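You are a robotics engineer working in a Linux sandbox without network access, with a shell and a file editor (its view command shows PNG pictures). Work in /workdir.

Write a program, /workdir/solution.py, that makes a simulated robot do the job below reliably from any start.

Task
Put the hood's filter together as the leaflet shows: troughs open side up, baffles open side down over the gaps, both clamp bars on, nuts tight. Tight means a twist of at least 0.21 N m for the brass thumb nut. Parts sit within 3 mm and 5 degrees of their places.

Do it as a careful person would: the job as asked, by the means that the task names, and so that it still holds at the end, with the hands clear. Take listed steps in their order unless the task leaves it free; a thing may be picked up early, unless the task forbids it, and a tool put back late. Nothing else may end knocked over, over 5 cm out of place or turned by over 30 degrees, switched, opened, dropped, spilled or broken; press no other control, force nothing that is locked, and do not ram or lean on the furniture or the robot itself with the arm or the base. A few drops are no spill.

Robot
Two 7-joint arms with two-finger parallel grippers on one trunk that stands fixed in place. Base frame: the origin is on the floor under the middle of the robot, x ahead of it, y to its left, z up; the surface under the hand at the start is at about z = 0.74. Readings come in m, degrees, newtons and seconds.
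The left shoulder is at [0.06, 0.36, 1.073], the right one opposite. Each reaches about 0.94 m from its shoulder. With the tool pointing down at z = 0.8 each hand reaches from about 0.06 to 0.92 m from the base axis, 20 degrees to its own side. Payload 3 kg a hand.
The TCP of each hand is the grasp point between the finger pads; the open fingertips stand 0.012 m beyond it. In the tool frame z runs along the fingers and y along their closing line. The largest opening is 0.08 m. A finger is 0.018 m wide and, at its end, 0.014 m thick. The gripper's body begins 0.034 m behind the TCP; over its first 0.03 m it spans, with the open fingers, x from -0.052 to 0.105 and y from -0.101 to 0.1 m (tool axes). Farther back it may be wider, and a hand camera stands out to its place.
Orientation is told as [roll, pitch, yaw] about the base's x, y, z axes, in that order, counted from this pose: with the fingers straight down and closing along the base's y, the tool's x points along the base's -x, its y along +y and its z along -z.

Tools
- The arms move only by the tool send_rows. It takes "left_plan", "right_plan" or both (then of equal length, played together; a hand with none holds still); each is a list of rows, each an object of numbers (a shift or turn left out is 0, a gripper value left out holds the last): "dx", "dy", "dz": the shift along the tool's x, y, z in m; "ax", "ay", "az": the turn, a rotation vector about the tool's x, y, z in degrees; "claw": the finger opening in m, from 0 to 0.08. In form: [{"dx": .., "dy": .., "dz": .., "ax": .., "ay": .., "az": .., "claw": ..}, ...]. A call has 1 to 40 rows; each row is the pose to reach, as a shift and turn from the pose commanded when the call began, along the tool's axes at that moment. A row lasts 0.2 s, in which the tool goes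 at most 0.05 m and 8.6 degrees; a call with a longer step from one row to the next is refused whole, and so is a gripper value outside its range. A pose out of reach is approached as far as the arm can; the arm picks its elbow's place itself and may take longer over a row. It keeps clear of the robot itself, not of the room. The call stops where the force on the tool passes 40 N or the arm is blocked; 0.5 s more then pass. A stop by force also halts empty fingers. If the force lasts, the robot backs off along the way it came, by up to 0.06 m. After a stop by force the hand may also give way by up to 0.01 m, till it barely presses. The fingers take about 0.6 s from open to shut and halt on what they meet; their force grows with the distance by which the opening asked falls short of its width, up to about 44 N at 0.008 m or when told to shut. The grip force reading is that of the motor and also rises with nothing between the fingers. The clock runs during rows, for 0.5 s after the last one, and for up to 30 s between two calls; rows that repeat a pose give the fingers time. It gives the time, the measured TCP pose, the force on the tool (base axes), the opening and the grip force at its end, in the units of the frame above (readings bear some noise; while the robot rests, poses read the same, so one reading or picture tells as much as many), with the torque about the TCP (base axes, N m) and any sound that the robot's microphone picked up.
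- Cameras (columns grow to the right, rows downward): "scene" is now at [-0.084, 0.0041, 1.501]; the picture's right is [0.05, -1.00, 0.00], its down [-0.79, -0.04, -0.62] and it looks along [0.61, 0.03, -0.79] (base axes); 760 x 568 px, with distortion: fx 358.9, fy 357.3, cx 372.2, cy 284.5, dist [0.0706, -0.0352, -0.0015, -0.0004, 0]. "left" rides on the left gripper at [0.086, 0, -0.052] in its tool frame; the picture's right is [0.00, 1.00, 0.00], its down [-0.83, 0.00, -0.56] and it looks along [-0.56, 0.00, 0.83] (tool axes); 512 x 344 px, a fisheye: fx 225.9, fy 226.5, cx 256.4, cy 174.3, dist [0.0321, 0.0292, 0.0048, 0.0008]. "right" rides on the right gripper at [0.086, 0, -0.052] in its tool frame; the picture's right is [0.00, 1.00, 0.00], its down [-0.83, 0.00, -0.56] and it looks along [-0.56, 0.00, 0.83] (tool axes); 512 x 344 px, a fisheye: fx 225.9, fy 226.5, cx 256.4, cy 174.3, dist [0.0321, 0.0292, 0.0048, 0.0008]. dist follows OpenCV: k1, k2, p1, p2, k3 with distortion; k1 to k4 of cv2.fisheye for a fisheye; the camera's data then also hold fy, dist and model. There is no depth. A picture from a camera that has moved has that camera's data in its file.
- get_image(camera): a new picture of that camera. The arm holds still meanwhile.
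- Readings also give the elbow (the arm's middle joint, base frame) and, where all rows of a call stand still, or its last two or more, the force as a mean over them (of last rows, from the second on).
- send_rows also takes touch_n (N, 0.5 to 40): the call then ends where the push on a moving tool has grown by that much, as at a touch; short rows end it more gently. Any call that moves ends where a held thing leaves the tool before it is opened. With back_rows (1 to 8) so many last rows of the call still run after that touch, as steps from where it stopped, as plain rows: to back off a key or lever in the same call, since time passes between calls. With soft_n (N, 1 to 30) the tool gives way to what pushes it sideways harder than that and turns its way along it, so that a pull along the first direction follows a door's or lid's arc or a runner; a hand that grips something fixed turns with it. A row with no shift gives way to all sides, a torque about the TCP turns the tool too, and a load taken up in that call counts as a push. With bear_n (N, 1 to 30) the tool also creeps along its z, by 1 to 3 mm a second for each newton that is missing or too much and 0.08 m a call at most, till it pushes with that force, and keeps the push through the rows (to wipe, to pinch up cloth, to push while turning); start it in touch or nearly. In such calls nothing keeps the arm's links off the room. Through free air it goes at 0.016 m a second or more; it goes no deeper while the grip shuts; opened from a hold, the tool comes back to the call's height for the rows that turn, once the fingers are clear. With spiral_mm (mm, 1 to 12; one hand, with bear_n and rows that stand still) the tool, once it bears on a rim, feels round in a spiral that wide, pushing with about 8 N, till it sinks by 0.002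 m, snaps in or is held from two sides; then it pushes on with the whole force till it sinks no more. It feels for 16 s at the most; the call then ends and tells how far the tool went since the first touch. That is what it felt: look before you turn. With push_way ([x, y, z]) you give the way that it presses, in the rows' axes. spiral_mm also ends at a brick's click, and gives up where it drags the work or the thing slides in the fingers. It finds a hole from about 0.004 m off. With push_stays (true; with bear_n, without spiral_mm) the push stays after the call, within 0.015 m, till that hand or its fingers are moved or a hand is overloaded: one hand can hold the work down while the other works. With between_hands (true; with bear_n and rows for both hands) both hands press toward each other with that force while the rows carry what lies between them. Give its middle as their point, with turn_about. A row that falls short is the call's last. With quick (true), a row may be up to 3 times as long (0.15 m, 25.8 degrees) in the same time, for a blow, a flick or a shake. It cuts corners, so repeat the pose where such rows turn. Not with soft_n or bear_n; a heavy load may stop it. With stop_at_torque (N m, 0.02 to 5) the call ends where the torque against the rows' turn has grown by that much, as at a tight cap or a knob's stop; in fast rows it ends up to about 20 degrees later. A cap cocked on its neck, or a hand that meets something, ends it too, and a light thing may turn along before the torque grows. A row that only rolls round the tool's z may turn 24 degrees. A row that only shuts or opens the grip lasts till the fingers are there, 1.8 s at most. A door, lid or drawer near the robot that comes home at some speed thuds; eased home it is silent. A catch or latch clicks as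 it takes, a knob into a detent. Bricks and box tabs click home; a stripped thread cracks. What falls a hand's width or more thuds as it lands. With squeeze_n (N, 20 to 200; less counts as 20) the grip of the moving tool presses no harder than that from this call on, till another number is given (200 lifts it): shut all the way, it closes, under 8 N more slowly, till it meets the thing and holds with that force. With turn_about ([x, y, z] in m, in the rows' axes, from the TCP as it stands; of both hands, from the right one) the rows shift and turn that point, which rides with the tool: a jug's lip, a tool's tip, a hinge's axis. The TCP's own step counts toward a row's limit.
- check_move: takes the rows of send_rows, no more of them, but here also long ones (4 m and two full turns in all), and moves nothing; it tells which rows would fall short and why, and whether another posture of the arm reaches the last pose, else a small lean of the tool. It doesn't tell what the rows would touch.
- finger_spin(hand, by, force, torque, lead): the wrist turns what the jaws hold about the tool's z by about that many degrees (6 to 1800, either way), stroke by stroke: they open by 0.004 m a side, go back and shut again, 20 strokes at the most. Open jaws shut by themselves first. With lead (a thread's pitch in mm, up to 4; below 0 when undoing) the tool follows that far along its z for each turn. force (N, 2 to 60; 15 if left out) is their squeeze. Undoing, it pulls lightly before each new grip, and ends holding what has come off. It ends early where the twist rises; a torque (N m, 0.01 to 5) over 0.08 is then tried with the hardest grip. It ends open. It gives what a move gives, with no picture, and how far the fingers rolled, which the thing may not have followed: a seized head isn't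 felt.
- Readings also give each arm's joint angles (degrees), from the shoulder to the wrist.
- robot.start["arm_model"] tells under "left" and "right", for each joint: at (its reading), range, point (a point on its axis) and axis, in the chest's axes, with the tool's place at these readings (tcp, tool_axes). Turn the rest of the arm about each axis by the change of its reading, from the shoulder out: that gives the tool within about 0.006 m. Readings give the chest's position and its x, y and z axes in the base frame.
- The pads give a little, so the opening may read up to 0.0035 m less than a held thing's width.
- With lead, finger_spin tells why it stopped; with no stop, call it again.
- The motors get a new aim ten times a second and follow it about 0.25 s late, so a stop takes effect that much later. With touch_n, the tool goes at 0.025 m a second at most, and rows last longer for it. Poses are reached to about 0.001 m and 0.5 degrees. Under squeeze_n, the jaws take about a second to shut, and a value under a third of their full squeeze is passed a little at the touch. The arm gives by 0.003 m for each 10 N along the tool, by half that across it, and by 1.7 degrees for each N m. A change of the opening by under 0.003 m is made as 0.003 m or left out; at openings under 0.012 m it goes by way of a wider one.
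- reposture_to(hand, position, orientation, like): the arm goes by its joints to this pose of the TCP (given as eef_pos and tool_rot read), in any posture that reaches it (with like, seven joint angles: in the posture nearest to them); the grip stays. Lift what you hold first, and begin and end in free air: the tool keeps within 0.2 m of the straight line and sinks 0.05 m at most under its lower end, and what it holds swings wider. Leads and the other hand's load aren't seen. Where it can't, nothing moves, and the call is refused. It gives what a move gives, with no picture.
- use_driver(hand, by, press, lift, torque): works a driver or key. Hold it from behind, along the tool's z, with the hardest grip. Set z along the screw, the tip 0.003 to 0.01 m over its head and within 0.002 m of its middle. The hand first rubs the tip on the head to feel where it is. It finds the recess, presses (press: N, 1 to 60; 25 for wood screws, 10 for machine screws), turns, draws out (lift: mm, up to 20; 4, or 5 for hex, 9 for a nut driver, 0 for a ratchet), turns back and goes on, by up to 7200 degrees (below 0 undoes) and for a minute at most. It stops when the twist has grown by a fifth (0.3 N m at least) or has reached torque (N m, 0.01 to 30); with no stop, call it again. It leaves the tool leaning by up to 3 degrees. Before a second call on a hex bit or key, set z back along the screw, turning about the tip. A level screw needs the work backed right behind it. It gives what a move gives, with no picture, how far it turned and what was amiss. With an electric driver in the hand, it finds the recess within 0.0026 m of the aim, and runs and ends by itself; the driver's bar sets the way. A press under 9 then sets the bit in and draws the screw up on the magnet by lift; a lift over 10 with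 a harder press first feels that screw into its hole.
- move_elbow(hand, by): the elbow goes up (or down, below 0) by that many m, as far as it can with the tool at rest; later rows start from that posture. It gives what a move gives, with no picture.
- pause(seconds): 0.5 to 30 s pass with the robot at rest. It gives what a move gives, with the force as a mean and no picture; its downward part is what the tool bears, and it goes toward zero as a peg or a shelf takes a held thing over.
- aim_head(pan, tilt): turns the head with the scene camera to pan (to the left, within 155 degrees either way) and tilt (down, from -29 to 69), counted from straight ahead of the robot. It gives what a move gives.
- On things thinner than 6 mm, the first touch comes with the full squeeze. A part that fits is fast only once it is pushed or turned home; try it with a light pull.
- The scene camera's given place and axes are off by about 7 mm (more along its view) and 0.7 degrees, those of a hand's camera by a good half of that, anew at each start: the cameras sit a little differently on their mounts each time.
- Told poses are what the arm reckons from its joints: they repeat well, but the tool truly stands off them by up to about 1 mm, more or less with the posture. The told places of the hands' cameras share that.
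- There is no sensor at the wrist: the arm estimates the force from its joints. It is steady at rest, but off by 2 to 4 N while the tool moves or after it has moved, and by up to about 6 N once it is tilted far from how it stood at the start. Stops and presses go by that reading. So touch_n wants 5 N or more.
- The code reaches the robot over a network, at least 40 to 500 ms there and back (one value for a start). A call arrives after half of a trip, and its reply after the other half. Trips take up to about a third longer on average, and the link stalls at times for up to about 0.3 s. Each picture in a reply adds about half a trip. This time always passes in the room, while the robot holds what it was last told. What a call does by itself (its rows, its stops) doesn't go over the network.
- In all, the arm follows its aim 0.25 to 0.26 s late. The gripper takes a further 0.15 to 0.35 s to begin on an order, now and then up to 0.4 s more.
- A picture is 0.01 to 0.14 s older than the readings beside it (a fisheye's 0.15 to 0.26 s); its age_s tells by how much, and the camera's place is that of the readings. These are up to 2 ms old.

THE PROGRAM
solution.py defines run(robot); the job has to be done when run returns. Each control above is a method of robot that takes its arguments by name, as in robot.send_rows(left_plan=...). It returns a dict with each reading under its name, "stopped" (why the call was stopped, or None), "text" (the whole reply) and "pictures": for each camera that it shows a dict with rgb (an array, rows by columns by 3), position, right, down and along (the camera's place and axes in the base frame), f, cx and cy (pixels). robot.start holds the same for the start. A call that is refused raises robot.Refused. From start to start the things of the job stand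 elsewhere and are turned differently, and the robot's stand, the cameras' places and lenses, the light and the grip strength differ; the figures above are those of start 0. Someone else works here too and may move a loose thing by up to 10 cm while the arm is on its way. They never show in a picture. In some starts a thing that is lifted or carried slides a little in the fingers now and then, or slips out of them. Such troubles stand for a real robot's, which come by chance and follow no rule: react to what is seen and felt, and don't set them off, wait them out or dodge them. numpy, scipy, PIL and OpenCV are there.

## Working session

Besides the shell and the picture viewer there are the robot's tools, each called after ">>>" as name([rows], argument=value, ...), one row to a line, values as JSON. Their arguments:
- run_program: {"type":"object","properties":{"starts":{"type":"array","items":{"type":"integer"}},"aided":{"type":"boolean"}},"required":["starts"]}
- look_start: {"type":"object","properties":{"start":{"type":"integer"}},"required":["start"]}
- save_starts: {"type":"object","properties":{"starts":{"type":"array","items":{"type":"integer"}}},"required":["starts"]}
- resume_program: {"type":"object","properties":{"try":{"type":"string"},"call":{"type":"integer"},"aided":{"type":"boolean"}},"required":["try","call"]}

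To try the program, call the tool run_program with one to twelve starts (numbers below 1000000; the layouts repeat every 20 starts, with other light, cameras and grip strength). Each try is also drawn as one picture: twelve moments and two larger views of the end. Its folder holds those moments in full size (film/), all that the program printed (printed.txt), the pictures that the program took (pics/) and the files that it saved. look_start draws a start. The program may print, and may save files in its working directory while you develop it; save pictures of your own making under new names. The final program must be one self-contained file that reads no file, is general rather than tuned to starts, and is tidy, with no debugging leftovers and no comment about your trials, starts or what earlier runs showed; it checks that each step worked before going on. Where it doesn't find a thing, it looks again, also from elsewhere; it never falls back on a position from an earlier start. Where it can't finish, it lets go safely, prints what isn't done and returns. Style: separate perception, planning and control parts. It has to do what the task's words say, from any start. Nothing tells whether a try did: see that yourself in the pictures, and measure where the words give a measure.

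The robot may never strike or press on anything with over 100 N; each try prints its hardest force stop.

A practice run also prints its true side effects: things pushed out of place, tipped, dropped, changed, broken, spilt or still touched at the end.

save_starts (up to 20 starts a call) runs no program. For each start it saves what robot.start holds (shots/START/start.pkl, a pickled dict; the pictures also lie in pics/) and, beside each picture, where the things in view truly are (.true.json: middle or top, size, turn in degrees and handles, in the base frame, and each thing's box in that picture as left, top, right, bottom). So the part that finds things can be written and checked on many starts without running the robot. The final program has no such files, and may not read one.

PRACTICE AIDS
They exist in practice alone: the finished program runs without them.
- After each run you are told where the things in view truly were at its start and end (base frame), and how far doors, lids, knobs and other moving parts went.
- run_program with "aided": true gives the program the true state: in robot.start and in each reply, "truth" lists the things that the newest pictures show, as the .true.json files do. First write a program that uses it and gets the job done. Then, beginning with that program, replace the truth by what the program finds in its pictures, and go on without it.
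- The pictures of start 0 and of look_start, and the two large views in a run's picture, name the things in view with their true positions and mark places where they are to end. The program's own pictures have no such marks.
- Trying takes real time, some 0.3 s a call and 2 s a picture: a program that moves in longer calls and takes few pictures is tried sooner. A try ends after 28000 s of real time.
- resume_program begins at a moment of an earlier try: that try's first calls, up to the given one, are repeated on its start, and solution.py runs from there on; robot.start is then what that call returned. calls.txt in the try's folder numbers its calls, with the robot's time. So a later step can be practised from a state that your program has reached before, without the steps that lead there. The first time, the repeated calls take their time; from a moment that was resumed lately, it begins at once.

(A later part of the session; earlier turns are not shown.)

```bash
cd /workdir && cat src/a_head.py src/b_shapes.py src/c_world.py
```

```text
"""Assemble a baffle filter: three troughs, four baffles, two clamp bars, two thumb nuts.

The file has four parts: geometry and the shapes of the parts, perception, planning, control.
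Lengths are in metres, angles in degrees unless a name says otherwise.
"""
import math
from collections import namedtuple
from contextlib import suppress
from functools import lru_cache
from itertools import chain

import cv2
import numpy as np
from scipy.optimize import least_squares
from scipy.spatial.transform import Rotation

# ======================================================================================
# Geometry
# ======================================================================================

UP = np.array([0.0, 0.0, 1.0])
TOOL_DOWN = np.diag([-1.0, 1.0, -1.0])      # the tool's axes at roll = pitch = yaw = 0


def turn(vector):
    """Rotation matrix of a rotation vector in radians."""
    return cv2.Rodrigues(np.asarray(vector, float))[0]


def turn_vector(matrix):
    return Rotation.from_matrix(matrix).as_rotvec()


def about(axis, degrees):
    return turn(np.eye(3)["xyz".index(axis)] * math.radians(degrees))


def unit(v):
    v = np.asarray(v, float)
    return v / np.maximum(np.linalg.norm(v, axis=-1, keepdims=True), 1e-12)


def wrap(angle, period=360.0):
    return (angle + period / 2) % period - period / 2


def angle_between(a, b):
    return math.degrees(math.acos(np.clip(unit(a) @ unit(b), -1, 1)))


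class Pose:
    """A rigid placement: position p and axes R (as columns)."""

    def __init__(self, p=(0, 0, 0), R=np.eye(3)):
        self.p = np.array(p, float)
        self.R = np.array(R, float)

    @staticmethod
    def flat(x, y, z, yaw=0.0):
        return Pose((x, y, z), about("z", yaw))

    def __matmul__(self, other):
        return Pose(self.R @ other.p + self.p, self.R @ other.R)

    def inv(self):
        return Pose(-self.R.T @ self.p, self.R.T)

    def apply(self, points):
        return np.asarray(points, float) @ self.R.T + self.p

    def shifted(self, shift):
        return Pose(self.p + shift, self.R)

    def raised(self, height):
        return self.shifted(height * UP)

    def at_height(self, z):
        return self.raised(z - self.p[2])

    def nudged(self, step):
        """Moved by step[:3] and turned by step[3:] (radians), both in its own axes."""
        return self @ Pose(step[:3], turn(step[3:]))

    def backed(self, distance):
        """Moved against its own z, as a hand that draws back."""
        return self.shifted(-distance * self.R[:, 2])

    def step_to(self, other):
        return np.r_[self.R.T @ (other.p - self.p), turn_vector(self.R.T @ other.R)]

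    @property
    def yaw(self):
        return math.degrees(math.atan2(self.R[1, 0] - self.R[0, 1], self.R[0, 0] + self.R[1, 1]))

    @property
    def tilt(self):
        return angle_between(self.R[:, 2], UP)


def tool_pose(position, yaw=0.0, pitch=0.0):
    """A hand pointing down; a positive pitch turns its camera towards straight down."""
    return Pose(position, about("z", yaw) @ about("y", pitch) @ TOOL_DOWN)


# ======================================================================================
# Shapes (given in millimetres, kept in metres)
# ======================================================================================

MM = 0.001
TABLE = 0.74
BOARD = TABLE + 0.012                       # top of the boards that the parts lie on
LEAFLET_HALF_WIDTH, LEAFLET_HEIGHT, LEAFLET_LEAN = 0.21, 0.265, 0.585


class Shape:
    """Samples along a thing's edges, and boxes that stand for it where it blocks the view."""

    def __init__(self, name, size=(0, 0, 0), colour=None):
        self.name, self.colour = name, colour
        self.length, self.width, self.height = np.array(size) * MM
        self.edges = np.zeros((0, 4, 3))    # point, tangent and the normals of the two faces
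        self.colours = np.zeros(0, "U5")
        self.creases = np.zeros(0, bool)    # shows even where both faces are in view
        self.boxes = np.zeros((0, 2, 3))
        self.tones = np.zeros(0, "U5")      # edges of this colour do not show in front of the box

    def edge(self, colour, a, b, faces, spacing, crease=False):
        a, b = np.array(a, float), np.array(b, float)
        count = max(1, round(np.linalg.norm(b - a) / spacing))
        rows = [[(a + (b - a) * (k + 0.5) / count) * MM, unit(b - a), *faces] for k in range(count)]
        self.edges = np.concatenate([self.edges, rows])
        self.colours = np.r_[self.colours, [colour] * count]
        self.creases = np.r_[self.creases, [crease] * count]

    def solid(self, x, y, z, tone=""):
        self.boxes = np.concatenate([self.boxes, [np.sort([x, y, z]).T * MM]])
        self.tones = np.r_[self.tones, [tone]]

    def prism(self, colour, corners, z, spacing, edges="top side foot", creases=""):
        """The edges of an upright prism whose corners run anticlockwise."""
        corners = np.array(corners, float)
        sides = np.roll(corners, -1, 0) - corners
        normals = unit(np.c_[sides[:, 1], -sides[:, 0], np.zeros(len(sides))])
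        for k, (a, b) in enumerate(zip(corners, corners + sides)):
            lines = {"top": ((*a, z[1]), (*b, z[1]), (normals[k], UP)),
                     "foot": ((*a, z[0]), (*b, z[0]), (normals[k], -UP)),
                     "side": ((*a, z[0]), (*a, z[1]), (normals[k], normals[k - 1]))}
            for name in edges.split():
                self.edge(colour, *lines[name], spacing, name in creases)

    def box(self, colour, x, y, z, spacing, **options):
        (x0, x1), (y0, y1) = sorted(x), sorted(y)
        self.prism(colour, [(x0, y0), (x1, y0), (x1, y1), (x0, y1)], z, spacing, **options)
        self.solid(x, y, z, colour if colour == "black" else "")

    def cylinder(self, colour, x, y, radius, z, count, **options):
        angles = np.arange(count) * 2 * math.pi / count
        ring = np.c_[np.cos(angles), np.sin(angles)] * radius / math.cos(math.pi / count) ** 0.7
        self.prism(colour, ring + (x, y), z, 2.0, **options)
        half = 0.68 * radius
        if z[1] > z[0]:
            self.solid((x - half, x + half), (y - half, y + half), z)


def frame_shape():
    """x runs along the channels, y along the bars; the origin lies on the table."""
    shape = Shape("frame", (212, 262, 42))
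    for end in (-1, 1):
        for y in (-90, -30, 30, 90):
            shape.box("black", (85.1 * end, 100.5 * end), (y - 17.6, y + 17.6), (4.8, 21.8), 4)
            shape.box("black", (70.8 * end, 85.0 * end), (y - 8.1, y + 8.1), (4.8, 12.1), 4)
        shape.solid((101 * end, 105.5 * end), (-130, 130), (0, 24.9), "black")     # mirrors the blocks
        shape.solid((-105, 105), (128 * end, 130.3 * end), (0, 25.6))
        shape.solid((-85, 85), (99 * end, 100.5 * end), (0, 18))
        for y, top in ((-121, 38), (0, 42), (121, 38)):                             # pins and stud
            shape.solid((92 * end, 96 * end), (y - 2, y + 2), (0, top))
        x, y = 105.6 * end, 130.4 * end
        shape.edge("steel", (x, -128, 24.9), (x, 128, 24.9), ((end, 0, 0), UP), 5, crease=True)
        shape.edge("steel", (-103, y, 25.6), (103, y, 25.6), ((0, end, 0), UP), 5, crease=True)
    return shape


def trough_shape():
    shape = Shape("trough", (168, 42, 14), "steel")
    shape.solid((-84, 84), (-21, 21), (-7, -6))
    for side in (-1, 1):
        x, y = 84 * side, 21.2 * side
        shape.solid((-84, 84), (19.8 * side, 21 * side), (-7, 7))
        shape.edge("steel", (-84, y, 7), (84, y, 7), ((0, side, 0), UP), 4, crease=True)
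        shape.edge("steel", (x, -18, -6), (x, 18, -6), ((side, 0, 0), UP), 1.5, crease=True)
    return shape


def baffle_shape():
    shape = Shape("baffle", (200, 42, 16), "steel")
    shape.solid((-100, 100), (-19, 19), (-8, 7.8))
    shape.solid((-100, 100), (-20.8, 20.8), (-8, 5.8))
    for side in (-1, 1):
        x, flat, wall = 100.1 * side, 19.1 * side, 21 * side
        shape.edge("steel", (-100, flat, 8), (100, flat, 8), ((0, side, 0), UP), 8, crease=True)
        shape.edge("steel", (-100, wall, 6.3), (100, wall, 6.3), ((0, side, 0), UP), 5)
        shape.edge("steel", (x, -18, 8), (x, 18, 8), ((side, 0, 0), UP), 1.5, crease=True)
    return shape


def bar_shape():
    shape = Shape("bar", (262, 23, 8), "blue")
    shape.box("blue", (-131.1, 131.1), (-11.5, 11.5), (-4, 4), 4, edges="top", creases="top")
    for x in (-121, 0, 121):
        shape.cylinder("black", x, 0, 3.1, (4, 4), 16, edges="top", creases="top")
    return shape


def nut_shape():
    """A knurled disc on a boss."""
    shape = Shape("nut", (27, 27, 14), "brass")
    shape.cylinder("brass", 0, 0, 13.4, (-2.8, 7), 32, creases="top")
    shape.cylinder("brass", 0, 0, 7.0, (-7, -2.8), 16, edges="side foot")
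    shape.cylinder("black", 0, 0, 2.95, (7, 7), 16, edges="top", creases="top")
    shape.cylinder("black", 0, 0, 2.95, (-7, -7), 16, edges="foot", creases="foot")
    return shape


def leaflet_shape():
    """Only its lower edge, which x points away from."""
    shape = Shape("leaflet")
    shape.edge("steel", (2, -200, 4), (2, 200, 4), (unit((-1, 0, LEAFLET_LEAN)), -UP), 4)
    shape.solid((5, 6), (-200, 200), (0, 1))
    return shape


def backdrop_shape():
    """The frame with all in it and the leaflet behind it, as one mass of steel."""
    shape = Shape("backdrop")
    shape.solid((-109, 109), (-134, 134), (0, 2), "steel")
    shape.solid((-109, -100), (-134, 134), (0, 26), "steel")
    shape.solid((109, 900), (-400, 400), (0, 2), "steel")
    return shape


def hand_shape(opening):
    """The fingers and the gripper's body, a little oversize, in the tool's axes."""
    shape, half = Shape("hand"), opening / MM / 2
    for side in (-1, 1):
        shape.solid((-10, 10), ((half + 1) * side, (half + 16) * side), (-14, 14))
        shape.solid((-12, 12), ((half + 7) * side, (half + 30) * side), (-28, -6))
        shape.solid((-12, 12), ((half + 12) * side, (half + 42) * side), (-50, -20))
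    shape.solid((-50, 32), (-104, 104), (-100, -37))
    return shape


FRAME, TROUGH, BAFFLE, NUT = frame_shape(), trough_shape(), baffle_shape(), nut_shape()
BAR, LEAFLET, BACKDROP = bar_shape(), leaflet_shape(), backdrop_shape()


class Place:
    """Where a part belongs in the frame."""

    def __init__(self, name, shape, x, y, z, yaw=0):
        self.name, self.shape = name, shape
        self.seat = Pose.flat(x * MM, y * MM, z * MM, yaw)


NUT_RUN = 0.006                             # how far a nut runs down from where it is set on its stud
NEAR_BAR, FAR_BAR = Place("near bar", BAR, -94, 0, 30, 90), Place("far bar", BAR, 94, 0, 30, 90)
FAR_NUT, NEAR_NUT = Place("far nut", NUT, 94, 0, 47), Place("near nut", NUT, -94, 0, 47)
PLACES = [*(Place(f"trough {k + 1}", TROUGH, 0, y, 11) for k, y in enumerate((-60, 0, 60))),
          *(Place(f"baffle {k + 1}", BAFFLE, 0, y, 18) for k, y in enumerate((90, 30, -30, -90))),
          NEAR_BAR, FAR_BAR, FAR_NUT, NEAR_NUT]


@lru_cache(maxsize=None)
def assembled(*places):
    """The frame with these places filled. The bars hide its end walls, so their edges stand in."""
    shape = frame_shape()
    for place in places:
        for box in place.shape.boxes:
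            shape.solid(*place.seat.apply(box).T / MM)
        if place.shape is BAR:
            x = place.seat.p[0] / MM
            shape.box("blue", (x - 11.5, x + 11.5), (-131.1, 131.1), (26, 34), 4, edges="top foot", creases="top")
            shape.cylinder("steel", x, 0, 3.0, (34, 40), 16, edges="side")
            for end in (-1, 1):             # short, but they alone fix the place along the bar
                y = 131.1 * end
                shape.edge("blue", (x - 10, y, 34), (x + 10, y, 34), ((0, end, 0), UP), 0.8, crease=True)
    return shape


# ======================================================================================
# Perception: what lies where
# ======================================================================================

# The mean rating of its edges from which a thing counts as seen.
SURE = {FRAME: 0.36, TROUGH: 0.5, BAFFLE: 0.45, BAR: 0.3, NUT: 0.33, LEAFLET: 0.5}
CHANNELS = (TROUGH, BAFFLE)
LEVELS = (BOARD, TABLE, BOARD + 0.008)      # what flat parts lie on: a board, the table, the bars' rests


def kin_of(shape):
    """The shapes that look alike from afar."""
    return CHANNELS if shape in CHANNELS else (shape,)


class Part:
    """A part that is not in its place yet."""

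    def __init__(self, shape, pose, score=1.0, felt=False):
        self.shape, self.pose, self.score = shape, pose, score
        # How much speaks for this shape rather than its kin; from afar a baffle may look too short.
        self.evidence = max(score - 0.7, 0.02) if shape is BAFFLE else 0.05 * score
        self.picture = None                 # the last one that showed it from close by
        self.felt = felt                    # just touched where it lies in the frame


def resting_ways(shape, on_frame):
    """The ways in which a part may lie: the height of its middle, its lean, how far it may be off."""
    if shape is NUT:
        flat, tipped = spread_of(3, 3, 1.5, 2, 2), spread_of(3, 3, 3, 12, 12)
        lifts = (0.007, 0.022, 0.026, 0.034, 0.04) if on_frame else (0.012, 0)
        return ([(TABLE + lift + 0.007, np.eye(3), flat) for lift in lifts]
                + [(TABLE + 0.0135 + 0.018 * on_frame, about("z", way) @ about("y", tilt), tipped)
                   for way in range(0, 360, 45) for tilt in (58, 88)])
    leans = [(0.012, 0, 0), (0, 0, 0), (0.02, 0, 0), (0.028, 0, 0),
             (0.008, 0, 5), (0.008, 0, -5), (0.0065, 16, 0), (0.0065, -16, 0)]
    if on_frame:
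        leans += [(0.036, 0, 0)] + [(lift + 0.016, roll, pitch) for lift, roll, pitch in leans[4:]]
    return [(TABLE + shape.height / 2 + lift, about("y", pitch) @ about("x", roll), spread_of(6, 4, 3, 4, 2, 2.5))
            for lift, roll, pitch in leans]


def locate_part(pictures, shape, guess, things, on_frame):
    """The best fit over all the ways in which the part may lie where it shows."""
    def merit(each):
        return each.support + 0.2 * each.ends - 0.03 * (each.pose.tilt > 4)

    eye, fits = pictures[-1].camera.p, [fit(pictures, shape, guess, spread_of(3, 3, 3, 4, 2, 2), things)]
    for height, lean, spread in resting_ways(shape, on_frame):
        middle = eye + (guess.p - eye) * (height - eye[2]) / (guess.p[2] - eye[2])
        fits.append(fit(pictures, shape, Pose(middle, about("z", guess.yaw) @ lean), spread, things))
    found = max(fits, key=merit)
    if found.ends < 0.45 and shape is not NUT:      # its sides match; try along them
        found = max(found, *(fit(pictures, shape, found.pose @ Pose((shift, 0, 0)), spread_of(6, 2, 2, 2, 1, 1), things)
                             for shift in (-0.036, -0.018, 0.018, 0.036)), key=merit)
    for level in () if on_frame else LEVELS:
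        if found.pose.tilt < 3 and abs(found.pose.p[2] - level - shape.height / 2) < 0.0028:
            return found._replace(pose=Pose.flat(*found.pose.p[:2], level + shape.height / 2, found.pose.yaw))
    return found


def locate_held(picture, shape, hold, things, fresh=False):
    """A held part's pose in the tool's axes, or None. Once gripped, only x, z and pitch can slip."""
    play = 1.0 if fresh else 0.2
    sideways = dict(y=0.7 * play, roll=0.7 * play, yaw=0.5 * play * (shape is not NUT))
    near, far = (fit([picture], shape, picture.tool @ hold, spread_of(x=x, z=z, pitch=pitch, **sideways), things)
                 for x, z, pitch in ((1.5, 0.7, 0.8), (12, 4, 6)))
    found = far if far.support + far.ends > near.support + near.ends + 0.15 else near
    if min(1.4 * found.support, 1.5 * found.ends) < SURE[shape] * (1 if fresh else 0.6):
        return None
    seen = picture.tool.inv() @ found.pose
    if shape in CHANNELS and not fresh:     # their sides mirror the frame, so only the near end counts
        ends = shape.edges[np.abs(shape.edges[:, 1, 1]) > 0.7, 0]
        return hold.shifted([seen.apply(ends)[:, 0].max() - hold.apply(ends)[:, 0].max(), 0, 0])
    return seen


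def sits_squarely(nut, seat):
    return np.linalg.norm((nut.p - seat.p)[:2]) < 0.005 and nut.tilt < 7


class World:
    """What is known about the things on the table."""

    def __init__(self):
        self.frame = self.leaflet = None
        self.overview = self.front_view = None
        self.references = {}                # for a number of seated parts, the first overview with them
        self.scene_shift = np.zeros(3)      # the scene camera's error, as the hands' cameras tell it
        self.loose, self.seated, self.tight = [], [], []
        self.blanks = []                    # things that a close look showed to be no parts
        self.failures = []                  # sides and tool poses of grasps that did not work

    def on_frame(self, pose):
        return room_around(pose.p, FRAME, self.frame) < 0.03

    def assembly(self, skip=None):
        return [(assembled(*(place for place in self.seated if place is not skip)), self.frame)]

    def track_frame(self, pictures):
        """Fits the frame where it was, or else where it has been moved. False if it isn't seen."""
        def fit_at(guess, views):
            return fit(views, assembled(*self.seated), Pose.flat(*guess.p[:2], TABLE, guess.yaw),
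                       spread_of(3.5, 3.5, 0.8, 0.25, 0.25, 1.2))

        found = fit_at(self.frame, pictures)
        if found.latest < 1.5 * SURE[FRAME]:
            for guess in filter(None, (self.frame, find_frame(pictures[-1], self.frame))):
                other = fit_at(guess, pictures[-1:])
                if other.count > 55 and other.support > max(found.latest, SURE[FRAME]) + 0.1:
                    found = other
        if found.latest > SURE[FRAME]:
            self.frame = found.pose
        return found.latest > SURE[FRAME]

    def take_overview(self, picture):
        """Keeps a scene picture and finds the leaflet in it; a hand's picture refines its distance."""
        seen = find_frame(picture, self.frame) or self.frame
        if self.overview is None:
            self.scene_shift = self.frame.p - seen.p
            picture.camera = picture.camera.shifted(self.scene_shift)
        elif np.linalg.norm(seen.p - self.frame.p) > 0.02:
            self.frame, self.references = seen, {}
        self.overview = picture
        self.references.setdefault(len(self.seated), picture)
        self.leaflet = find_leaflet(picture, self.frame) or self.leaflet
        if self.leaflet and self.front_view:
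            found = fit([self.front_view], LEAFLET, self.leaflet, spread_of(8, yaw=1.5), self.assembly(), (24, 8))
            if found.support > SURE[LEAFLET]:
                self.leaflet = found.pose

    def survey(self, picture, shape, earlier):
        """Adds the loose parts that a picture shows, keeping what is known of the earlier ones."""
        sightings = [sighting for shapes, least in ((CHANNELS, 0.55), ((BAR,), 0.42), ((NUT,), 0.42))
                     for sighting in find_parts(picture, shapes, self.frame, self.seated, self.leaflet, least=least)]
        if picture is self.overview and shape in CHANNELS:
            fallen = find_fallen(picture, self.references[len(self.seated)], shape, self.frame)
            if fallen and all(room_around(fallen.p, kind, pose) > 0 for _, kind, pose in sightings):
                sightings.append((1.0, shape, fallen))
        for score, kind, pose in sightings:
            def here(parts):
                return [part for part in parts if part.shape in kin_of(kind)
                        and np.linalg.norm((part.pose.p - pose.p)[:2]) < 0.9 * kind.width]
            if not here(self.loose) and len(here(self.blanks)) < (1 if score < 0.8 else 3):
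                known = [part for part in here(earlier) if part.picture]
                self.loose.append(known[0] if known else Part(kind, pose, score))

    def wanted(self, shape):
        return sum(place.shape is shape and place not in self.seated for place in PLACES)

    def candidates(self, shape):
        """The parts of a shape, and the most doubtful look-alikes if there are too many of those."""
        parts = []
        for kind in kin_of(shape):
            alike = sorted((part for part in self.loose if part.shape is kind), key=lambda part: -part.evidence)
            parts += alike if kind is shape else alike[self.wanted(kind):]
        return parts

    def surplus(self, shape, part, pose):
        """What speaks against a part of the shape at this pose, if enough of them lie elsewhere."""
        others = sorted((other.evidence for other in self.loose if other is not part and other.shape is shape
                         and room_around(pose.p, shape, other.pose) > 0), reverse=True)
        return min(0.3, sum(others[self.wanted(shape) - 1:][:1]))

    def examine(self, part, pictures):
        """Finds a part in close pictures, where it was or where it has gone. False if it isn't seen.

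        Pictures from before it was moved are taken off the list."""
        kin = [shape for shape in kin_of(part.shape) if self.wanted(shape)]
        hits = find_parts(pictures[-1], kin, self.frame, self.seated, self.leaflet, around(part.pose.p, 0.24), 0.3)
        guesses = sorted((pose for _, _, pose in hits), key=lambda pose: np.linalg.norm(pose.p - part.pose.p))
        for guess in [part.pose] * bool(part.picture or self.on_frame(part.pose)) + guesses[:3]:
            evidence = part.evidence * (room_around(guess.p, part.shape, part.pose) < 0.005)
            for first in range(len(pictures)):
                fits = {shape: locate_part(pictures[first:], shape, guess, self.assembly(), self.on_frame(guess))
                        for shape in kin}
                rating = {shape: found.support + 0.01 * found.ends * found.end_count
                          + evidence * (shape is part.shape) - self.surplus(shape, part, guess)
                          for shape, found in fits.items()}
                shape = max(kin, key=rating.get)
                if self.is_loose(shape, fits[shape]):
                    part.evidence = rating[shape] - min(rating.values())
                    part.shape, part.pose, part.picture, part.score = shape, fits[shape].pose, pictures[-1], 1.0
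                    self.loose = [other for other in self.loose if other is part or other.shape not in kin
                                  or room_around(other.pose.p, shape, part.pose) > -0.005]
                    del pictures[:first]
                    return True
        return False

    def is_loose(self, shape, found):
        """Whether a fit is a good one, and not of a part that is in its place already."""
        seats = [self.frame @ place.seat for place in self.seated if place.shape in kin_of(shape)]
        return (min(found.support, found.latest, 2 * found.ends) > SURE[shape] and found.count > 30
                and all(np.linalg.norm(found.pose.p - seat.p) > 0.009 for seat in seats))

    def level_under(self, points, part):
        """The height of what lies under each of the points, apart from the part itself."""
        level = np.full(len(points), TABLE)
        if part.picture:
            on_board = part.picture.pixels(points * (1, 1, 0) + BOARD * UP)
            level[part.picture.sample(part.picture.layer("board"), on_board[None])[0] > 0.5] = BOARD
        for shape, pose in self.assembly() + [(other.shape, other.pose) for other in self.loose if other is not part]:
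            local = pose.inv().apply(points)[:, None, :2]
            over = ((local > shape.boxes[:, 0, :2] - 2 * MM) & (local < shape.boxes[:, 1, :2] + 2 * MM)).all(2)
            level = np.maximum(level, np.where(over, pose.p[2] + shape.boxes[:, 1, 2], 0).max(1))
        return level

    def gaps_beside(self, part):
        """The free way to a long part's right and to its left, up to 45 mm."""
        shape, steps = part.shape, np.arange(0.001, 0.046, 0.002)
        gaps = []
        for side in (-1, 1):
            points = [(x, side * (shape.width / 2 + y), 0) for y in steps for x in np.linspace(-0.05, 0.05, 11)]
            level = self.level_under(part.pose.apply(points), part).reshape(len(steps), -1).max(1)
            gaps.append(steps[level > part.pose.p[2] - shape.height / 2 + 0.005].min(initial=steps[-1]))
        return gaps

    def find_nut_on(self, place, pictures, drop):
        """Whether the nut sits squarely on its stud, and its pose; drop is how far down it should have run."""
        seat = (self.frame @ place.seat).raised(-drop)
        found = fit(pictures, NUT, seat, spread_of(2.5, 2.5, 2.5, 3, 3), self.assembly(place))
        return sits_squarely(found.pose, seat) and found.support > 0.7 * SURE[NUT], found.pose
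```

```bash
cd /workdir && cat src/c_see.py src/c_find.py
```

```text
# ======================================================================================
# Perception: pictures
# ======================================================================================

# Colours as stretches of the plane (log red/green, log green/blue), counted from the boards' green.
BOARD_GREEN = np.array([-0.12, 0.23])
COLOURS = {"green": ((-0.02, -0.02), (0.03, 0.03), 0.07),
           "wood": ((0.42, 0.27), (0.54, 0.52), 0.09),
           "grey": ((0.15, -0.16), (0.34, 0.10), 0.07)}


def blur(image, sigma):
    return cv2.GaussianBlur(image, (0, 0), sigma)


def ramp(value, low, high):
    return np.clip((value - low) / (high - low), 0, 1)


def told_camera(data):
    return Pose(data["position"], np.array([data["right"], data["down"], data["along"]]).T)


class Picture:
    """A picture with its lens, its place and the hand that stands in its view."""

    def __init__(self, data, camera, tool=None, opening=0.08):
        self.data, self.camera, self.tool = data, camera, tool
        self.hand = [(hand_shape(opening), tool)] if tool else []
        self.load = []                      # shape and pose of what the hand holds
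        self.fisheye = data["model"] == "fisheye"
        self.rgb = blur(np.asarray(data["rgb"], np.float32), 0.6)
        logs = np.log(blur(self.rgb, 0.8) + 4)
        self.light = logs.mean(2)
        chroma = -np.diff(logs, axis=2)
        green = BOARD_GREEN
        for tolerance in (0.12, 0.06):
            sample = chroma[::3, ::3][self.light[::3, ::3] > 3.6]
            sample = sample[np.abs(sample - green).max(1) < tolerance]
            green = np.median(sample, axis=0) if len(sample) > 150 else green
        self.chroma = (chroma - green).astype(np.float32)
        self.layers = {}

    def layer(self, colour):
        """How much each pixel looks like the colour, from 0 to 1."""
        if colour not in self.layers:
            self.layers[colour] = self._likeness(colour).astype(np.float32)
        return self.layers[colour]

    def _likeness(self, colour):
        red, yellow = self.chroma[..., 0], self.chroma[..., 1]
        if colour == "black":
            return np.clip((5.2 - self.light) / 2.4, 0, 1)
        if colour == "blue":
            return ramp(-yellow - 0.3 * np.maximum(red, 0), 0.0, 0.24)
        if colour == "yellow":
            return ramp(yellow - np.maximum(0.2 + 0.55 * red, 1.1 * red - 0.02), 0.0, 0.14)
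        if colour == "bright":
            return ramp(self.light - np.median(self.light), 0.2, 0.45) * (1 - self.layer("green"))
        if colour == "brass":               # metal turns pale where it mirrors a lamp
            pale = np.maximum(ramp(yellow - 1.1 * red, -0.04, 0.04), ramp(red, 0.27, 0.19))
            return np.maximum(self.layer("yellow"), pale * self.layer("bright"))
        if colour == "steel":
            return np.maximum(self.layer("grey"), ramp(yellow, -0.06, -0.14) * self.layer("bright") ** 2)
        if colour == "board":               # with its wooden rim
            return cv2.dilate(blur(self.layer("green"), 1.5), np.ones((15, 15)))
        if colour == "metal":
            return 1 - np.maximum(self.layer("green"), ramp(yellow, 0.14, 0.28))
        a, b, width = (np.array(v, np.float32) for v in COLOURS[colour])
        along = np.clip((self.chroma - a) @ (b - a) / ((b - a) @ (b - a)), 0, 1)
        distance = np.linalg.norm(self.chroma - a - along[..., None] * (b - a), axis=2)
        return ramp(distance, 1.6 * width, 0.6 * width)

    def pixels(self, points):
        c, k = self.camera.inv().apply(points), self.data["dist"]
        if self.fisheye:
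            radius = np.hypot(c[..., 0], c[..., 1]) + 1e-12
            angle = np.arctan2(radius, c[..., 2])
            scale = angle * np.polyval([*k[::-1], 1], angle ** 2) / radius
            x, y = c[..., 0] * scale, c[..., 1] * scale
        else:
            a, b = (np.clip(c[..., i] / np.maximum(c[..., 2], 1e-3), -1.4, 1.4) for i in (0, 1))
            r2 = a * a + b * b
            scale = np.polyval([k[4], k[1], k[0], 1], r2)
            x = a * scale + 2 * k[2] * a * b + k[3] * (r2 + 2 * a * a)
            y = b * scale + 2 * k[3] * a * b + k[2] * (r2 + 2 * b * b)
        return np.stack([self.data["f"] * x + self.data["cx"], self.data["fy"] * y + self.data["cy"]], -1)

    def inside(self, pixels, border=4):
        height, width = self.light.shape
        u, v = pixels[..., 0], pixels[..., 1]
        within = (u > border) & (v > border) & (u < width - border) & (v < height - border)
        if self.fisheye:
            within &= np.hypot(u - width / 2, v - height / 2) < 0.5 * width - border
        return within

    @staticmethod
    def sample(image, pixels):
        return cv2.remap(image, pixels.astype(np.float32), None, cv2.INTER_LINEAR,
                         borderMode=cv2.BORDER_REPLICATE)

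    def first_hits(self, points, things):
        """For the ray to each point: the share of its length at which it meets a thing, and the tone there."""
        nearest, tones = np.full(len(points), np.inf), np.zeros(len(points), "U5")
        for shape, pose in self.hand + list(things):
            eye = pose.inv().apply(self.camera.p)
            ways = ((points - self.camera.p) @ pose.R + 1e-9).astype(np.float32)
            cuts = (shape.boxes - eye).astype(np.float32)[None] / ways[:, None, None]
            enter = np.minimum(cuts[:, :, 0], cuts[:, :, 1]).max(2)
            leave = np.maximum(cuts[:, :, 0], cuts[:, :, 1]).min(2)
            enter = np.where((enter < leave) & (enter > 0), enter, np.inf)
            closer = enter.min(1) < nearest
            tones = np.where(closer, shape.tones[enter.argmin(1)], tones)
            nearest = np.minimum(nearest, enter.min(1))
        return nearest, tones


# ======================================================================================
# Perception: fitting a shape's edges
# ======================================================================================

PITCH = 0.5                                 # pixels between the samples across an edge


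class Edges:
    """The edges of a shape that a picture can show, and the contrast found across each."""

    def __init__(self, picture, shape, pose, things, reach):
        own, tangent, face_a, face_b = shape.edges.transpose(1, 0, 2)
        sight = unit(pose.inv().apply(picture.camera.p) - own)
        sees_a, sees_b = (sight * face_a).sum(1) > 0, (sight * face_b).sum(1) > 0
        outward = unit(np.cross(tangent, sight))
        lean = np.where((sees_a & sees_b)[:, None], face_a, face_a + face_b)
        outward *= np.sign((outward * lean).sum(1, keepdims=True))
        keep = (sees_a != sees_b) | (sees_b & shape.creases)
        keep &= np.abs((tangent * sight).sum(1)) < 0.95
        keep &= picture.inside(picture.pixels(pose.apply(own)))
        keep = np.flatnonzero(keep)
        probes = pose.apply(own + 0.5 * MM * (outward + sight))[keep]
        load = [thing for thing in picture.load if thing[0] is not shape]
        hit, tones = picture.first_hits(probes, [(shape, pose), *things, *load])
        keep = keep[(hit > 0.995) & (tones != shape.colours[keep])]
        self.count, self.own, self.colours = len(keep), own[keep], shape.colours[keep]
        self.crosswise = np.abs(tangent[keep, 1]) > 0.7
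        self._project(picture, pose, tangent[keep], outward[keep])
        self.offsets = np.arange(-reach, reach + PITCH / 2, PITCH)
        self.peaks = self.places = np.zeros((0, len(self.offsets)))
        if self.count:
            self._measure(picture, reach)

    def _project(self, picture, pose, tangent, outward):
        """Where each sample lies, and how far a step of the pose moves it across its edge."""
        self.at = picture.pixels(pose.apply(self.own))
        moved = picture.pixels(pose.apply(self.own[:, None] + 1e-5 * np.eye(3)))
        flow = (moved - self.at[:, None]) / 1e-5
        self.along = unit(np.einsum("nk,nkp->np", tangent, flow))
        self.across = self.along[:, ::-1] * (1, -1)
        self.across *= np.sign(np.einsum("nk,nkp,np->n", outward, flow, self.across))[:, None]
        slope = np.einsum("nkp,np->nk", flow, self.across)
        self.slopes = np.c_[slope, np.cross(self.own, slope)]

    def _measure(self, picture, reach):
        """Rates each local peak of contrast from 0 to 1; the shape's colour belongs inside."""
        pad = 6
        span = np.arange(-reach - pad * PITCH, reach + (pad + 0.5) * PITCH, PITCH)
        lines = self.at[:, None] + span[:, None] * self.across[:, None]
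        profile = sum(picture.sample(picture.rgb, lines + k * self.along[:, None])
                      for k in (-1.5, 0, 1.5)) / 3

        def shifted(table, k):
            return table[:, pad + k:len(span) - pad + k]

        steep = np.linalg.norm(np.roll(profile, -1, 1) - np.roll(profile, 1, 1), axis=2)
        left, middle, right = (shifted(steep, k) for k in (-1, 0, 1))
        level = (shifted(profile, -3) + shifted(profile, 3)).mean(2) / 2
        contrast = (middle / (4.0 + 0.04 * level)) ** 2
        likeness = np.zeros(steep.shape)
        for colour in set(self.colours):
            rows = self.colours == colour
            likeness[rows] = picture.sample(picture.layer(colour), lines[rows])
        sense = np.clip(2.5 * (shifted(likeness, -5) - shifted(likeness, 5)), -1, 1)
        is_peak = (middle >= left) & (middle > right) & picture.inside(shifted(lines, 0), 2)
        self.peaks = is_peak * contrast / (1 + contrast) * (0.5 + 0.5 * sense)
        bend = np.minimum(left - 2 * middle + right, -1e-6)
        self.places = self.offsets + PITCH * np.clip(0.5 * (left - right) / bend, -0.5, 0.5)

    def nearness(self, sigma):
        """For each sample and offset, the rating of the best peak within about sigma pixels."""
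        table = self.peaks.copy()
        for k in range(1, min(int(2.5 * sigma / PITCH), len(self.offsets) - 1) + 1):
            fade = math.exp(-0.5 * (k * PITCH / sigma) ** 2)
            table[:, k:] = np.maximum(table[:, k:], fade * self.peaks[:, :-k])
            table[:, :-k] = np.maximum(table[:, :-k], fade * self.peaks[:, k:])
        return table

    def rate(self, table, steps):
        columns = np.rint((steps @ self.slopes.T - self.offsets[0]) / PITCH).astype(int)
        return table[np.arange(self.count), np.clip(columns, 0, len(self.offsets) - 1)].sum(1)

    def match(self, step, sigma):
        """The peak that each sample takes after a step of the pose, and its weight."""
        miss = self.places - (self.slopes @ step)[:, None]
        rating = self.peaks * np.exp(-0.5 * (miss / sigma) ** 2)
        rows, best = np.arange(self.count), rating.argmax(1)
        return self.places[rows, best], rating[rows, best]


# support is the mean rating of all edges, latest that in the last picture, ends that of the edges
# which fix the place along the shape's length. The counts are per picture, and the covariance is in
# the shape's own axes.
Fit = namedtuple("Fit", "pose support latest ends count end_count covariance",
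                 defaults=(0.0, 0.0, 0.0, 0, 0, np.eye(6)))


def spread_of(x=0.0, y=0.0, z=0.0, roll=0.0, pitch=0.0, yaw=0.0):
    """How far a pose may be off, in millimetres and degrees along its own axes."""
    return np.r_[np.array([x, y, z]) * MM, np.radians([roll, pitch, yaw])] + 1e-7


def coarse_step(views, offset, spread, sigma):
    """The best step of the pose, by drawing ever closer round the best of many random ones."""
    random = np.random.default_rng(0)
    mean, covariance = -offset / spread / 2, np.eye(6)
    for stage in range(8):
        tables = [edges.nearness(max(1.2, sigma * 0.75 ** stage)) for edges in views]
        draws = random.multivariate_normal(mean, covariance, 1500 if stage == 0 else 400, method="cholesky")
        draws[0], draws[1] = mean, 0
        score = sum(edges.rate(table, draws * spread) for edges, table in zip(views, tables))
        score = score - 0.5 * ((draws + offset / spread) ** 2).sum(1)
        best = draws[np.argsort(-score)[:30]]
        mean, covariance = best[0], np.cov(best.T) + 1e-4 * np.eye(6)
    return mean * spread


def fine_step(views, offset, spread, noise=1.2):
    step, slopes = np.zeros(6), np.concatenate([edges.slopes for edges in views]) / noise
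    for sigma in (1.5, 1.2, 1.0, 0.8, 0.8):
        places, weights = map(np.concatenate, zip(*(edges.match(step, sigma) for edges in views)))
        covariance = np.linalg.inv(slopes.T * weights @ slopes + np.diag(spread ** -2.0))
        step = covariance @ (slopes.T * weights @ places / noise - offset / spread ** 2)
    return step, covariance


def fit(pictures, shape, guess, spread, things=(), reaches=(16, 8)):
    """Fits a shape's edges near a guess; things are (shape, pose) pairs that block the view."""
    pose = guess
    for stage, reach in enumerate((*reaches, 4, 4)):
        views = [Edges(picture, shape, pose, things, reach) for picture in pictures]
        count = sum(edges.count for edges in views)
        if count < 12:
            return Fit(guess)
        offset = guess.step_to(pose)
        if stage < len(reaches):
            step = coarse_step(views, offset, spread, reach / 4)
        else:
            step, covariance = fine_step(views, offset, spread)
        pose = pose.nudged(step)
    ratings = [edges.match(step, 1.0)[1] for edges in views]
    ends = np.concatenate([rating[edges.crosswise] for rating, edges in zip(ratings, views)])
    support = np.concatenate(ratings).mean()
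    latest = (ratings[-1].sum() + 25 * support) / (len(ratings[-1]) + 25)       # a few edges tell little
    return Fit(pose, support, latest, ends.sum() / max(len(ends), 6),
               count // len(pictures), len(ends) // len(pictures), covariance)


def calibrate(sightings, mount, frame):
    """The camera's mount and the frame's place that best explain fits from several sides.

    sightings holds pairs of a picture and the frame's fit in it, with all six axes free."""
    slack = np.diag(spread_of(0.4, 0.4, 0.4, 0.1, 0.1, 0.1) ** 2)     # the arm's own error
    weights = [np.linalg.inv(np.linalg.cholesky(found.covariance + slack)) for _, found in sightings]

    def unpack(x):
        return mount.nudged(x[:6]), frame.nudged(np.r_[x[6:8], 0, 0, 0, x[8]])

    def misfit(x):
        new_mount, new_frame = unpack(x)
        misses = [weight @ found.pose.step_to(picture.camera @ (picture.tool @ new_mount).inv() @ new_frame)
                  for weight, (picture, found) in zip(weights, sightings)]
        return np.concatenate([*misses, x[:6] / spread_of(6, 6, 6, 0.6, 0.6, 0.6)])

    result = least_squares(misfit, np.zeros(9), x_scale=1e-3, loss="soft_l1", f_scale=2.0)
    return (*unpack(result.x), np.abs(result.fun).max())


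# ======================================================================================
# Perception: finding things
# ======================================================================================

WORKSPACE = ((0.17, 0.94), (-0.62, 0.70))
PARTS_PLANE = BOARD + 0.014


def mirrored(zones):
    return [(weight / 2, sorted((sign * x[0], sign * x[1])), y) for weight, x, y in zones for sign in (-1, 1)]


def pattern_of(shape):
    """Zones (weight, x range, range of |y|) where the shape's colour should and should not be."""
    x, y = shape.length / MM / 2, shape.width / MM / 2
    if shape is NUT:
        return mirrored([(1.0, (0, 7), (0, 7)), (-0.7, (21, 29), (0, 29)), (-0.7, (0, 21), (21, 29))])
    return mirrored([(0.65, (0, x - 14), (0, y - 4)), (0.35, (x - 14, x - 2), (0, y - 4)),
                     (-0.5, (0, x), (y + 5, y + 13)), (-0.35, (x + 3, x + 14), (0, y))])


FRAME_RING = mirrored([(0.5, (74, 104), (0, 128)), (0.5, (0, 72), (104, 128)),
                       (-0.3, (114, 126), (0, 131)), (-0.3, (0, 106), (140, 152))])
FRAME_EMPTY = FRAME_RING + mirrored([(-0.6, (0, 60), (0, 88))])
LEAFLET_FOOT = [(0.5, (0, 10), (0, 205)), (0.5, (10, 40), (180, 205)),
                (-0.5, (-10, 0), (0, 205)), (-0.5, (5, 30), (222, 250))]


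def around(point, radius):
    return tuple((max(low, middle - radius), min(high, middle + radius))
                 for middle, (low, high) in zip(point, WORKSPACE))


class TopView:
    """A picture laid flat on a level plane."""

    def __init__(self, picture, z, bounds=WORKSPACE, step=2.5 * MM):
        self.picture, self.step = picture, step
        xs, ys = (np.arange(low, high, step) for low, high in bounds)
        self.points = np.stack(np.meshgrid(xs, ys, [z], indexing="ij"), -1)[:, :, 0]
        self.pixels = picture.pixels(self.points)
        self.seen = picture.inside(self.pixels) & ~self.shows([])

    def shows(self, things):
        """Where the picture shows the hand or one of the things."""
        hits = self.picture.first_hits(self.points.reshape(-1, 3), things)[0]
        return np.isfinite(hits).reshape(self.points.shape[:2])

    def layer(self, colour):
        return self.picture.sample(self.picture.layer(colour), self.pixels) * self.seen

    def match(self, layer, zones, yaws):
        """For each place, how well the zones match there at the best yaw, and that yaw."""
        half = math.ceil(max(math.hypot(np.abs(x).max(), y[1]) for _, x, y in zones) * MM / self.step)
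        u, v = np.mgrid[-half:half + 1, -half:half + 1] * self.step / MM
        best, best_yaw = np.full(layer.shape, -9, np.float32), np.zeros(layer.shape)
        for yaw in yaws:
            cos, sin = math.cos(math.radians(yaw)), math.sin(math.radians(yaw))
            x, y = cos * u + sin * v, np.abs(cos * v - sin * u)
            masks = [(x >= xs[0]) & (x < xs[1]) & (y >= ys[0]) & (y < ys[1]) for _, xs, ys in zones]
            kernel = sum(zone[0] * mask / mask.sum() for zone, mask in zip(zones, masks))
            score = cv2.filter2D(layer, -1, kernel.astype(np.float32), borderType=cv2.BORDER_CONSTANT)
            best_yaw[score > best] = yaw
            best = np.maximum(best, score)
        return best, best_yaw

    def best(self, score, yaws):
        index = np.unravel_index(score.argmax(), score.shape)
        return float(score[index]), Pose.flat(*self.points[index], yaws[index])


def find_frame(picture, near=None):
    """The empty frame anywhere, or the frame in any state near where it was."""
    view = TopView(picture, TABLE + 0.018, around(near.p, 0.3) if near else WORKSPACE)
    yaws = np.arange(-36, 37, 3) + (near.yaw if near else 0)
    score, yaws = view.match(view.layer("metal"), FRAME_RING if near else FRAME_EMPTY, yaws)
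    if near:
        score[np.linalg.norm(view.points[..., :2] - near.p[:2], axis=2) > 0.13] = -9
    score, pose = view.best(score, yaws)
    return pose.at_height(TABLE) if score > 0.4 else None


def find_leaflet(picture, frame):
    """The middle of the leaflet's lower edge, with x pointing away from the frame."""
    view = TopView(picture, TABLE, around(frame.apply([0.2, 0, 0]), 0.36))
    local = frame.inv().apply(view.points)
    layer = view.layer("steel") * (local[..., 0] > 0.112)
    score, yaws = view.match(layer, LEAFLET_FOOT, np.arange(-30, 31, 2))
    score[(local[..., 0] < 0.125) | (local[..., 0] > 0.32)] = -9
    score, pose = view.best(score, yaws)
    return pose if score > 0.45 else None


def shows_leaflet(eye, points, leaflet):
    """Whether the sight lines through the points meet the leaflet."""
    eye, points = leaflet.inv().apply(eye), leaflet.inv().apply(points)
    normal = np.array([1, 0, -LEAFLET_LEAN])
    share = (-0.008 - eye @ normal) / ((points - eye) @ normal + 1e-9)
    cut = eye + share[..., None] * (points - eye)
    return ((share > 0) & (np.abs(cut[..., 1]) < LEAFLET_HALF_WIDTH + 0.012)
            & (cut[..., 2] > 0) & (cut[..., 2] < LEAFLET_HEIGHT + 0.015))


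def room_around(points, shape, pose):
    """How far the points lie outside a part's outline, seen from above."""
    local = np.abs(pose.inv().apply(points))
    return np.maximum(local[..., 0] - shape.length / 2, local[..., 1] - shape.width / 2)


def outline_of(shape):
    """A box round a seated part, with room for a nut to run down and for the camera's error."""
    outline = Shape("outline")
    x, y = np.array([shape.length, shape.width]) / MM / 2 + 4
    outline.solid((-x, x), (-y, y), (-13, shape.height / MM / 2 + 1))
    return outline


def find_parts(picture, shapes, frame, seated, leaflet, bounds=WORKSPACE, least=0.45):
    """Loose parts of one colour as (score, shape, pose), best first. Steel counts only outside the frame."""
    is_nut = shapes[0] is NUT
    view = TopView(picture, PARTS_PLANE - (0.006 if is_nut else 0), bounds)
    layer = view.layer(shapes[0].colour)
    if is_nut:      # a glare counts only from close by and amid the table; wood in the dark looks yellow
        table = blur(np.maximum(view.layer("green"), view.layer("wood")), 6)
        layer = np.maximum(view.layer("yellow"), layer * ramp(table, 0.3, 0.5) * picture.fisheye)
        light = picture.sample(picture.light, view.pixels)
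        layer *= ramp(light - np.percentile(light, 70), -1.2, -0.8)
    if shapes[0].colour == "steel":
        layer *= room_around(view.points, FRAME, frame) > 0.004
    else:
        layer *= ~view.shows([(outline_of(place.shape), frame @ place.seat)
                              for place in seated if place.shape in shapes])
    if leaflet:
        layer *= ~shows_leaflet(picture.camera.p, view.points, leaflet)
    maps = [view.match(layer, pattern_of(shape), [0] if is_nut else np.arange(-90, 90, 3))
            for shape in shapes]
    found = []
    for _ in range(40):
        bests = [view.best(*both) for both in maps]
        k = int(np.argmax([score for score, _ in bests]))
        (score, pose), shape = bests[k], shapes[k]
        if score < least:
            break
        room = room_around(view.points, shape, pose)
        if layer[room < -0.006].mean() > 0.6 * score:       # not yet explained by other parts
            beside = (room > 0.005) & (room < 0.013)
            left = pose.inv().apply(view.points)[..., 1] > 0
            sides = [layer[beside & half].sum() / beside.sum() for half in (left, ~left)]
            score -= 2 * abs(sides[0] - sides[1])           # the edge of something larger
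            if score > least:
                found.append((score, shape, pose.at_height(PARTS_PLANE + 0.001 - shape.height / 2)))
                layer[room < 0.004] = 0
        for score_map, _ in maps:
            score_map[room < 0.008] = -9
    return sorted(found, key=lambda entry: -entry[0])


def find_fallen(picture, before, shape, frame):
    """A channel that has come to lie on the frame since an earlier picture from the same place, or None."""
    view = TopView(picture, TABLE + 0.034, around(frame.p, 0.3))
    change = picture.light - before.light
    change = np.abs(change - np.median(change)) + np.linalg.norm(picture.chroma - before.chroma, axis=2)
    layer = ramp(picture.sample(change, view.pixels), 0.05, 0.2) * view.layer("metal")
    score, yaws = view.match(layer, pattern_of(shape), np.arange(-90, 90, 3))
    score[room_around(view.points, FRAME, frame) > 0.06] = -9
    score, pose = view.best(score, yaws)
    return pose.raised(-shape.height / 2) if score > 0.2 else None


def find_free_spot(picture, near):
    """A place on a board with room for a nut and the fingers."""
    view = TopView(picture, BOARD, around(near, 0.3))
    score, yaws = view.match(view.layer("green"), [(1.0, (-42, 42), (0, 42))], [0])
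    return view.best(score - 0.5 * np.linalg.norm(view.points[..., :2] - near[:2], axis=2), yaws)[1].p
```

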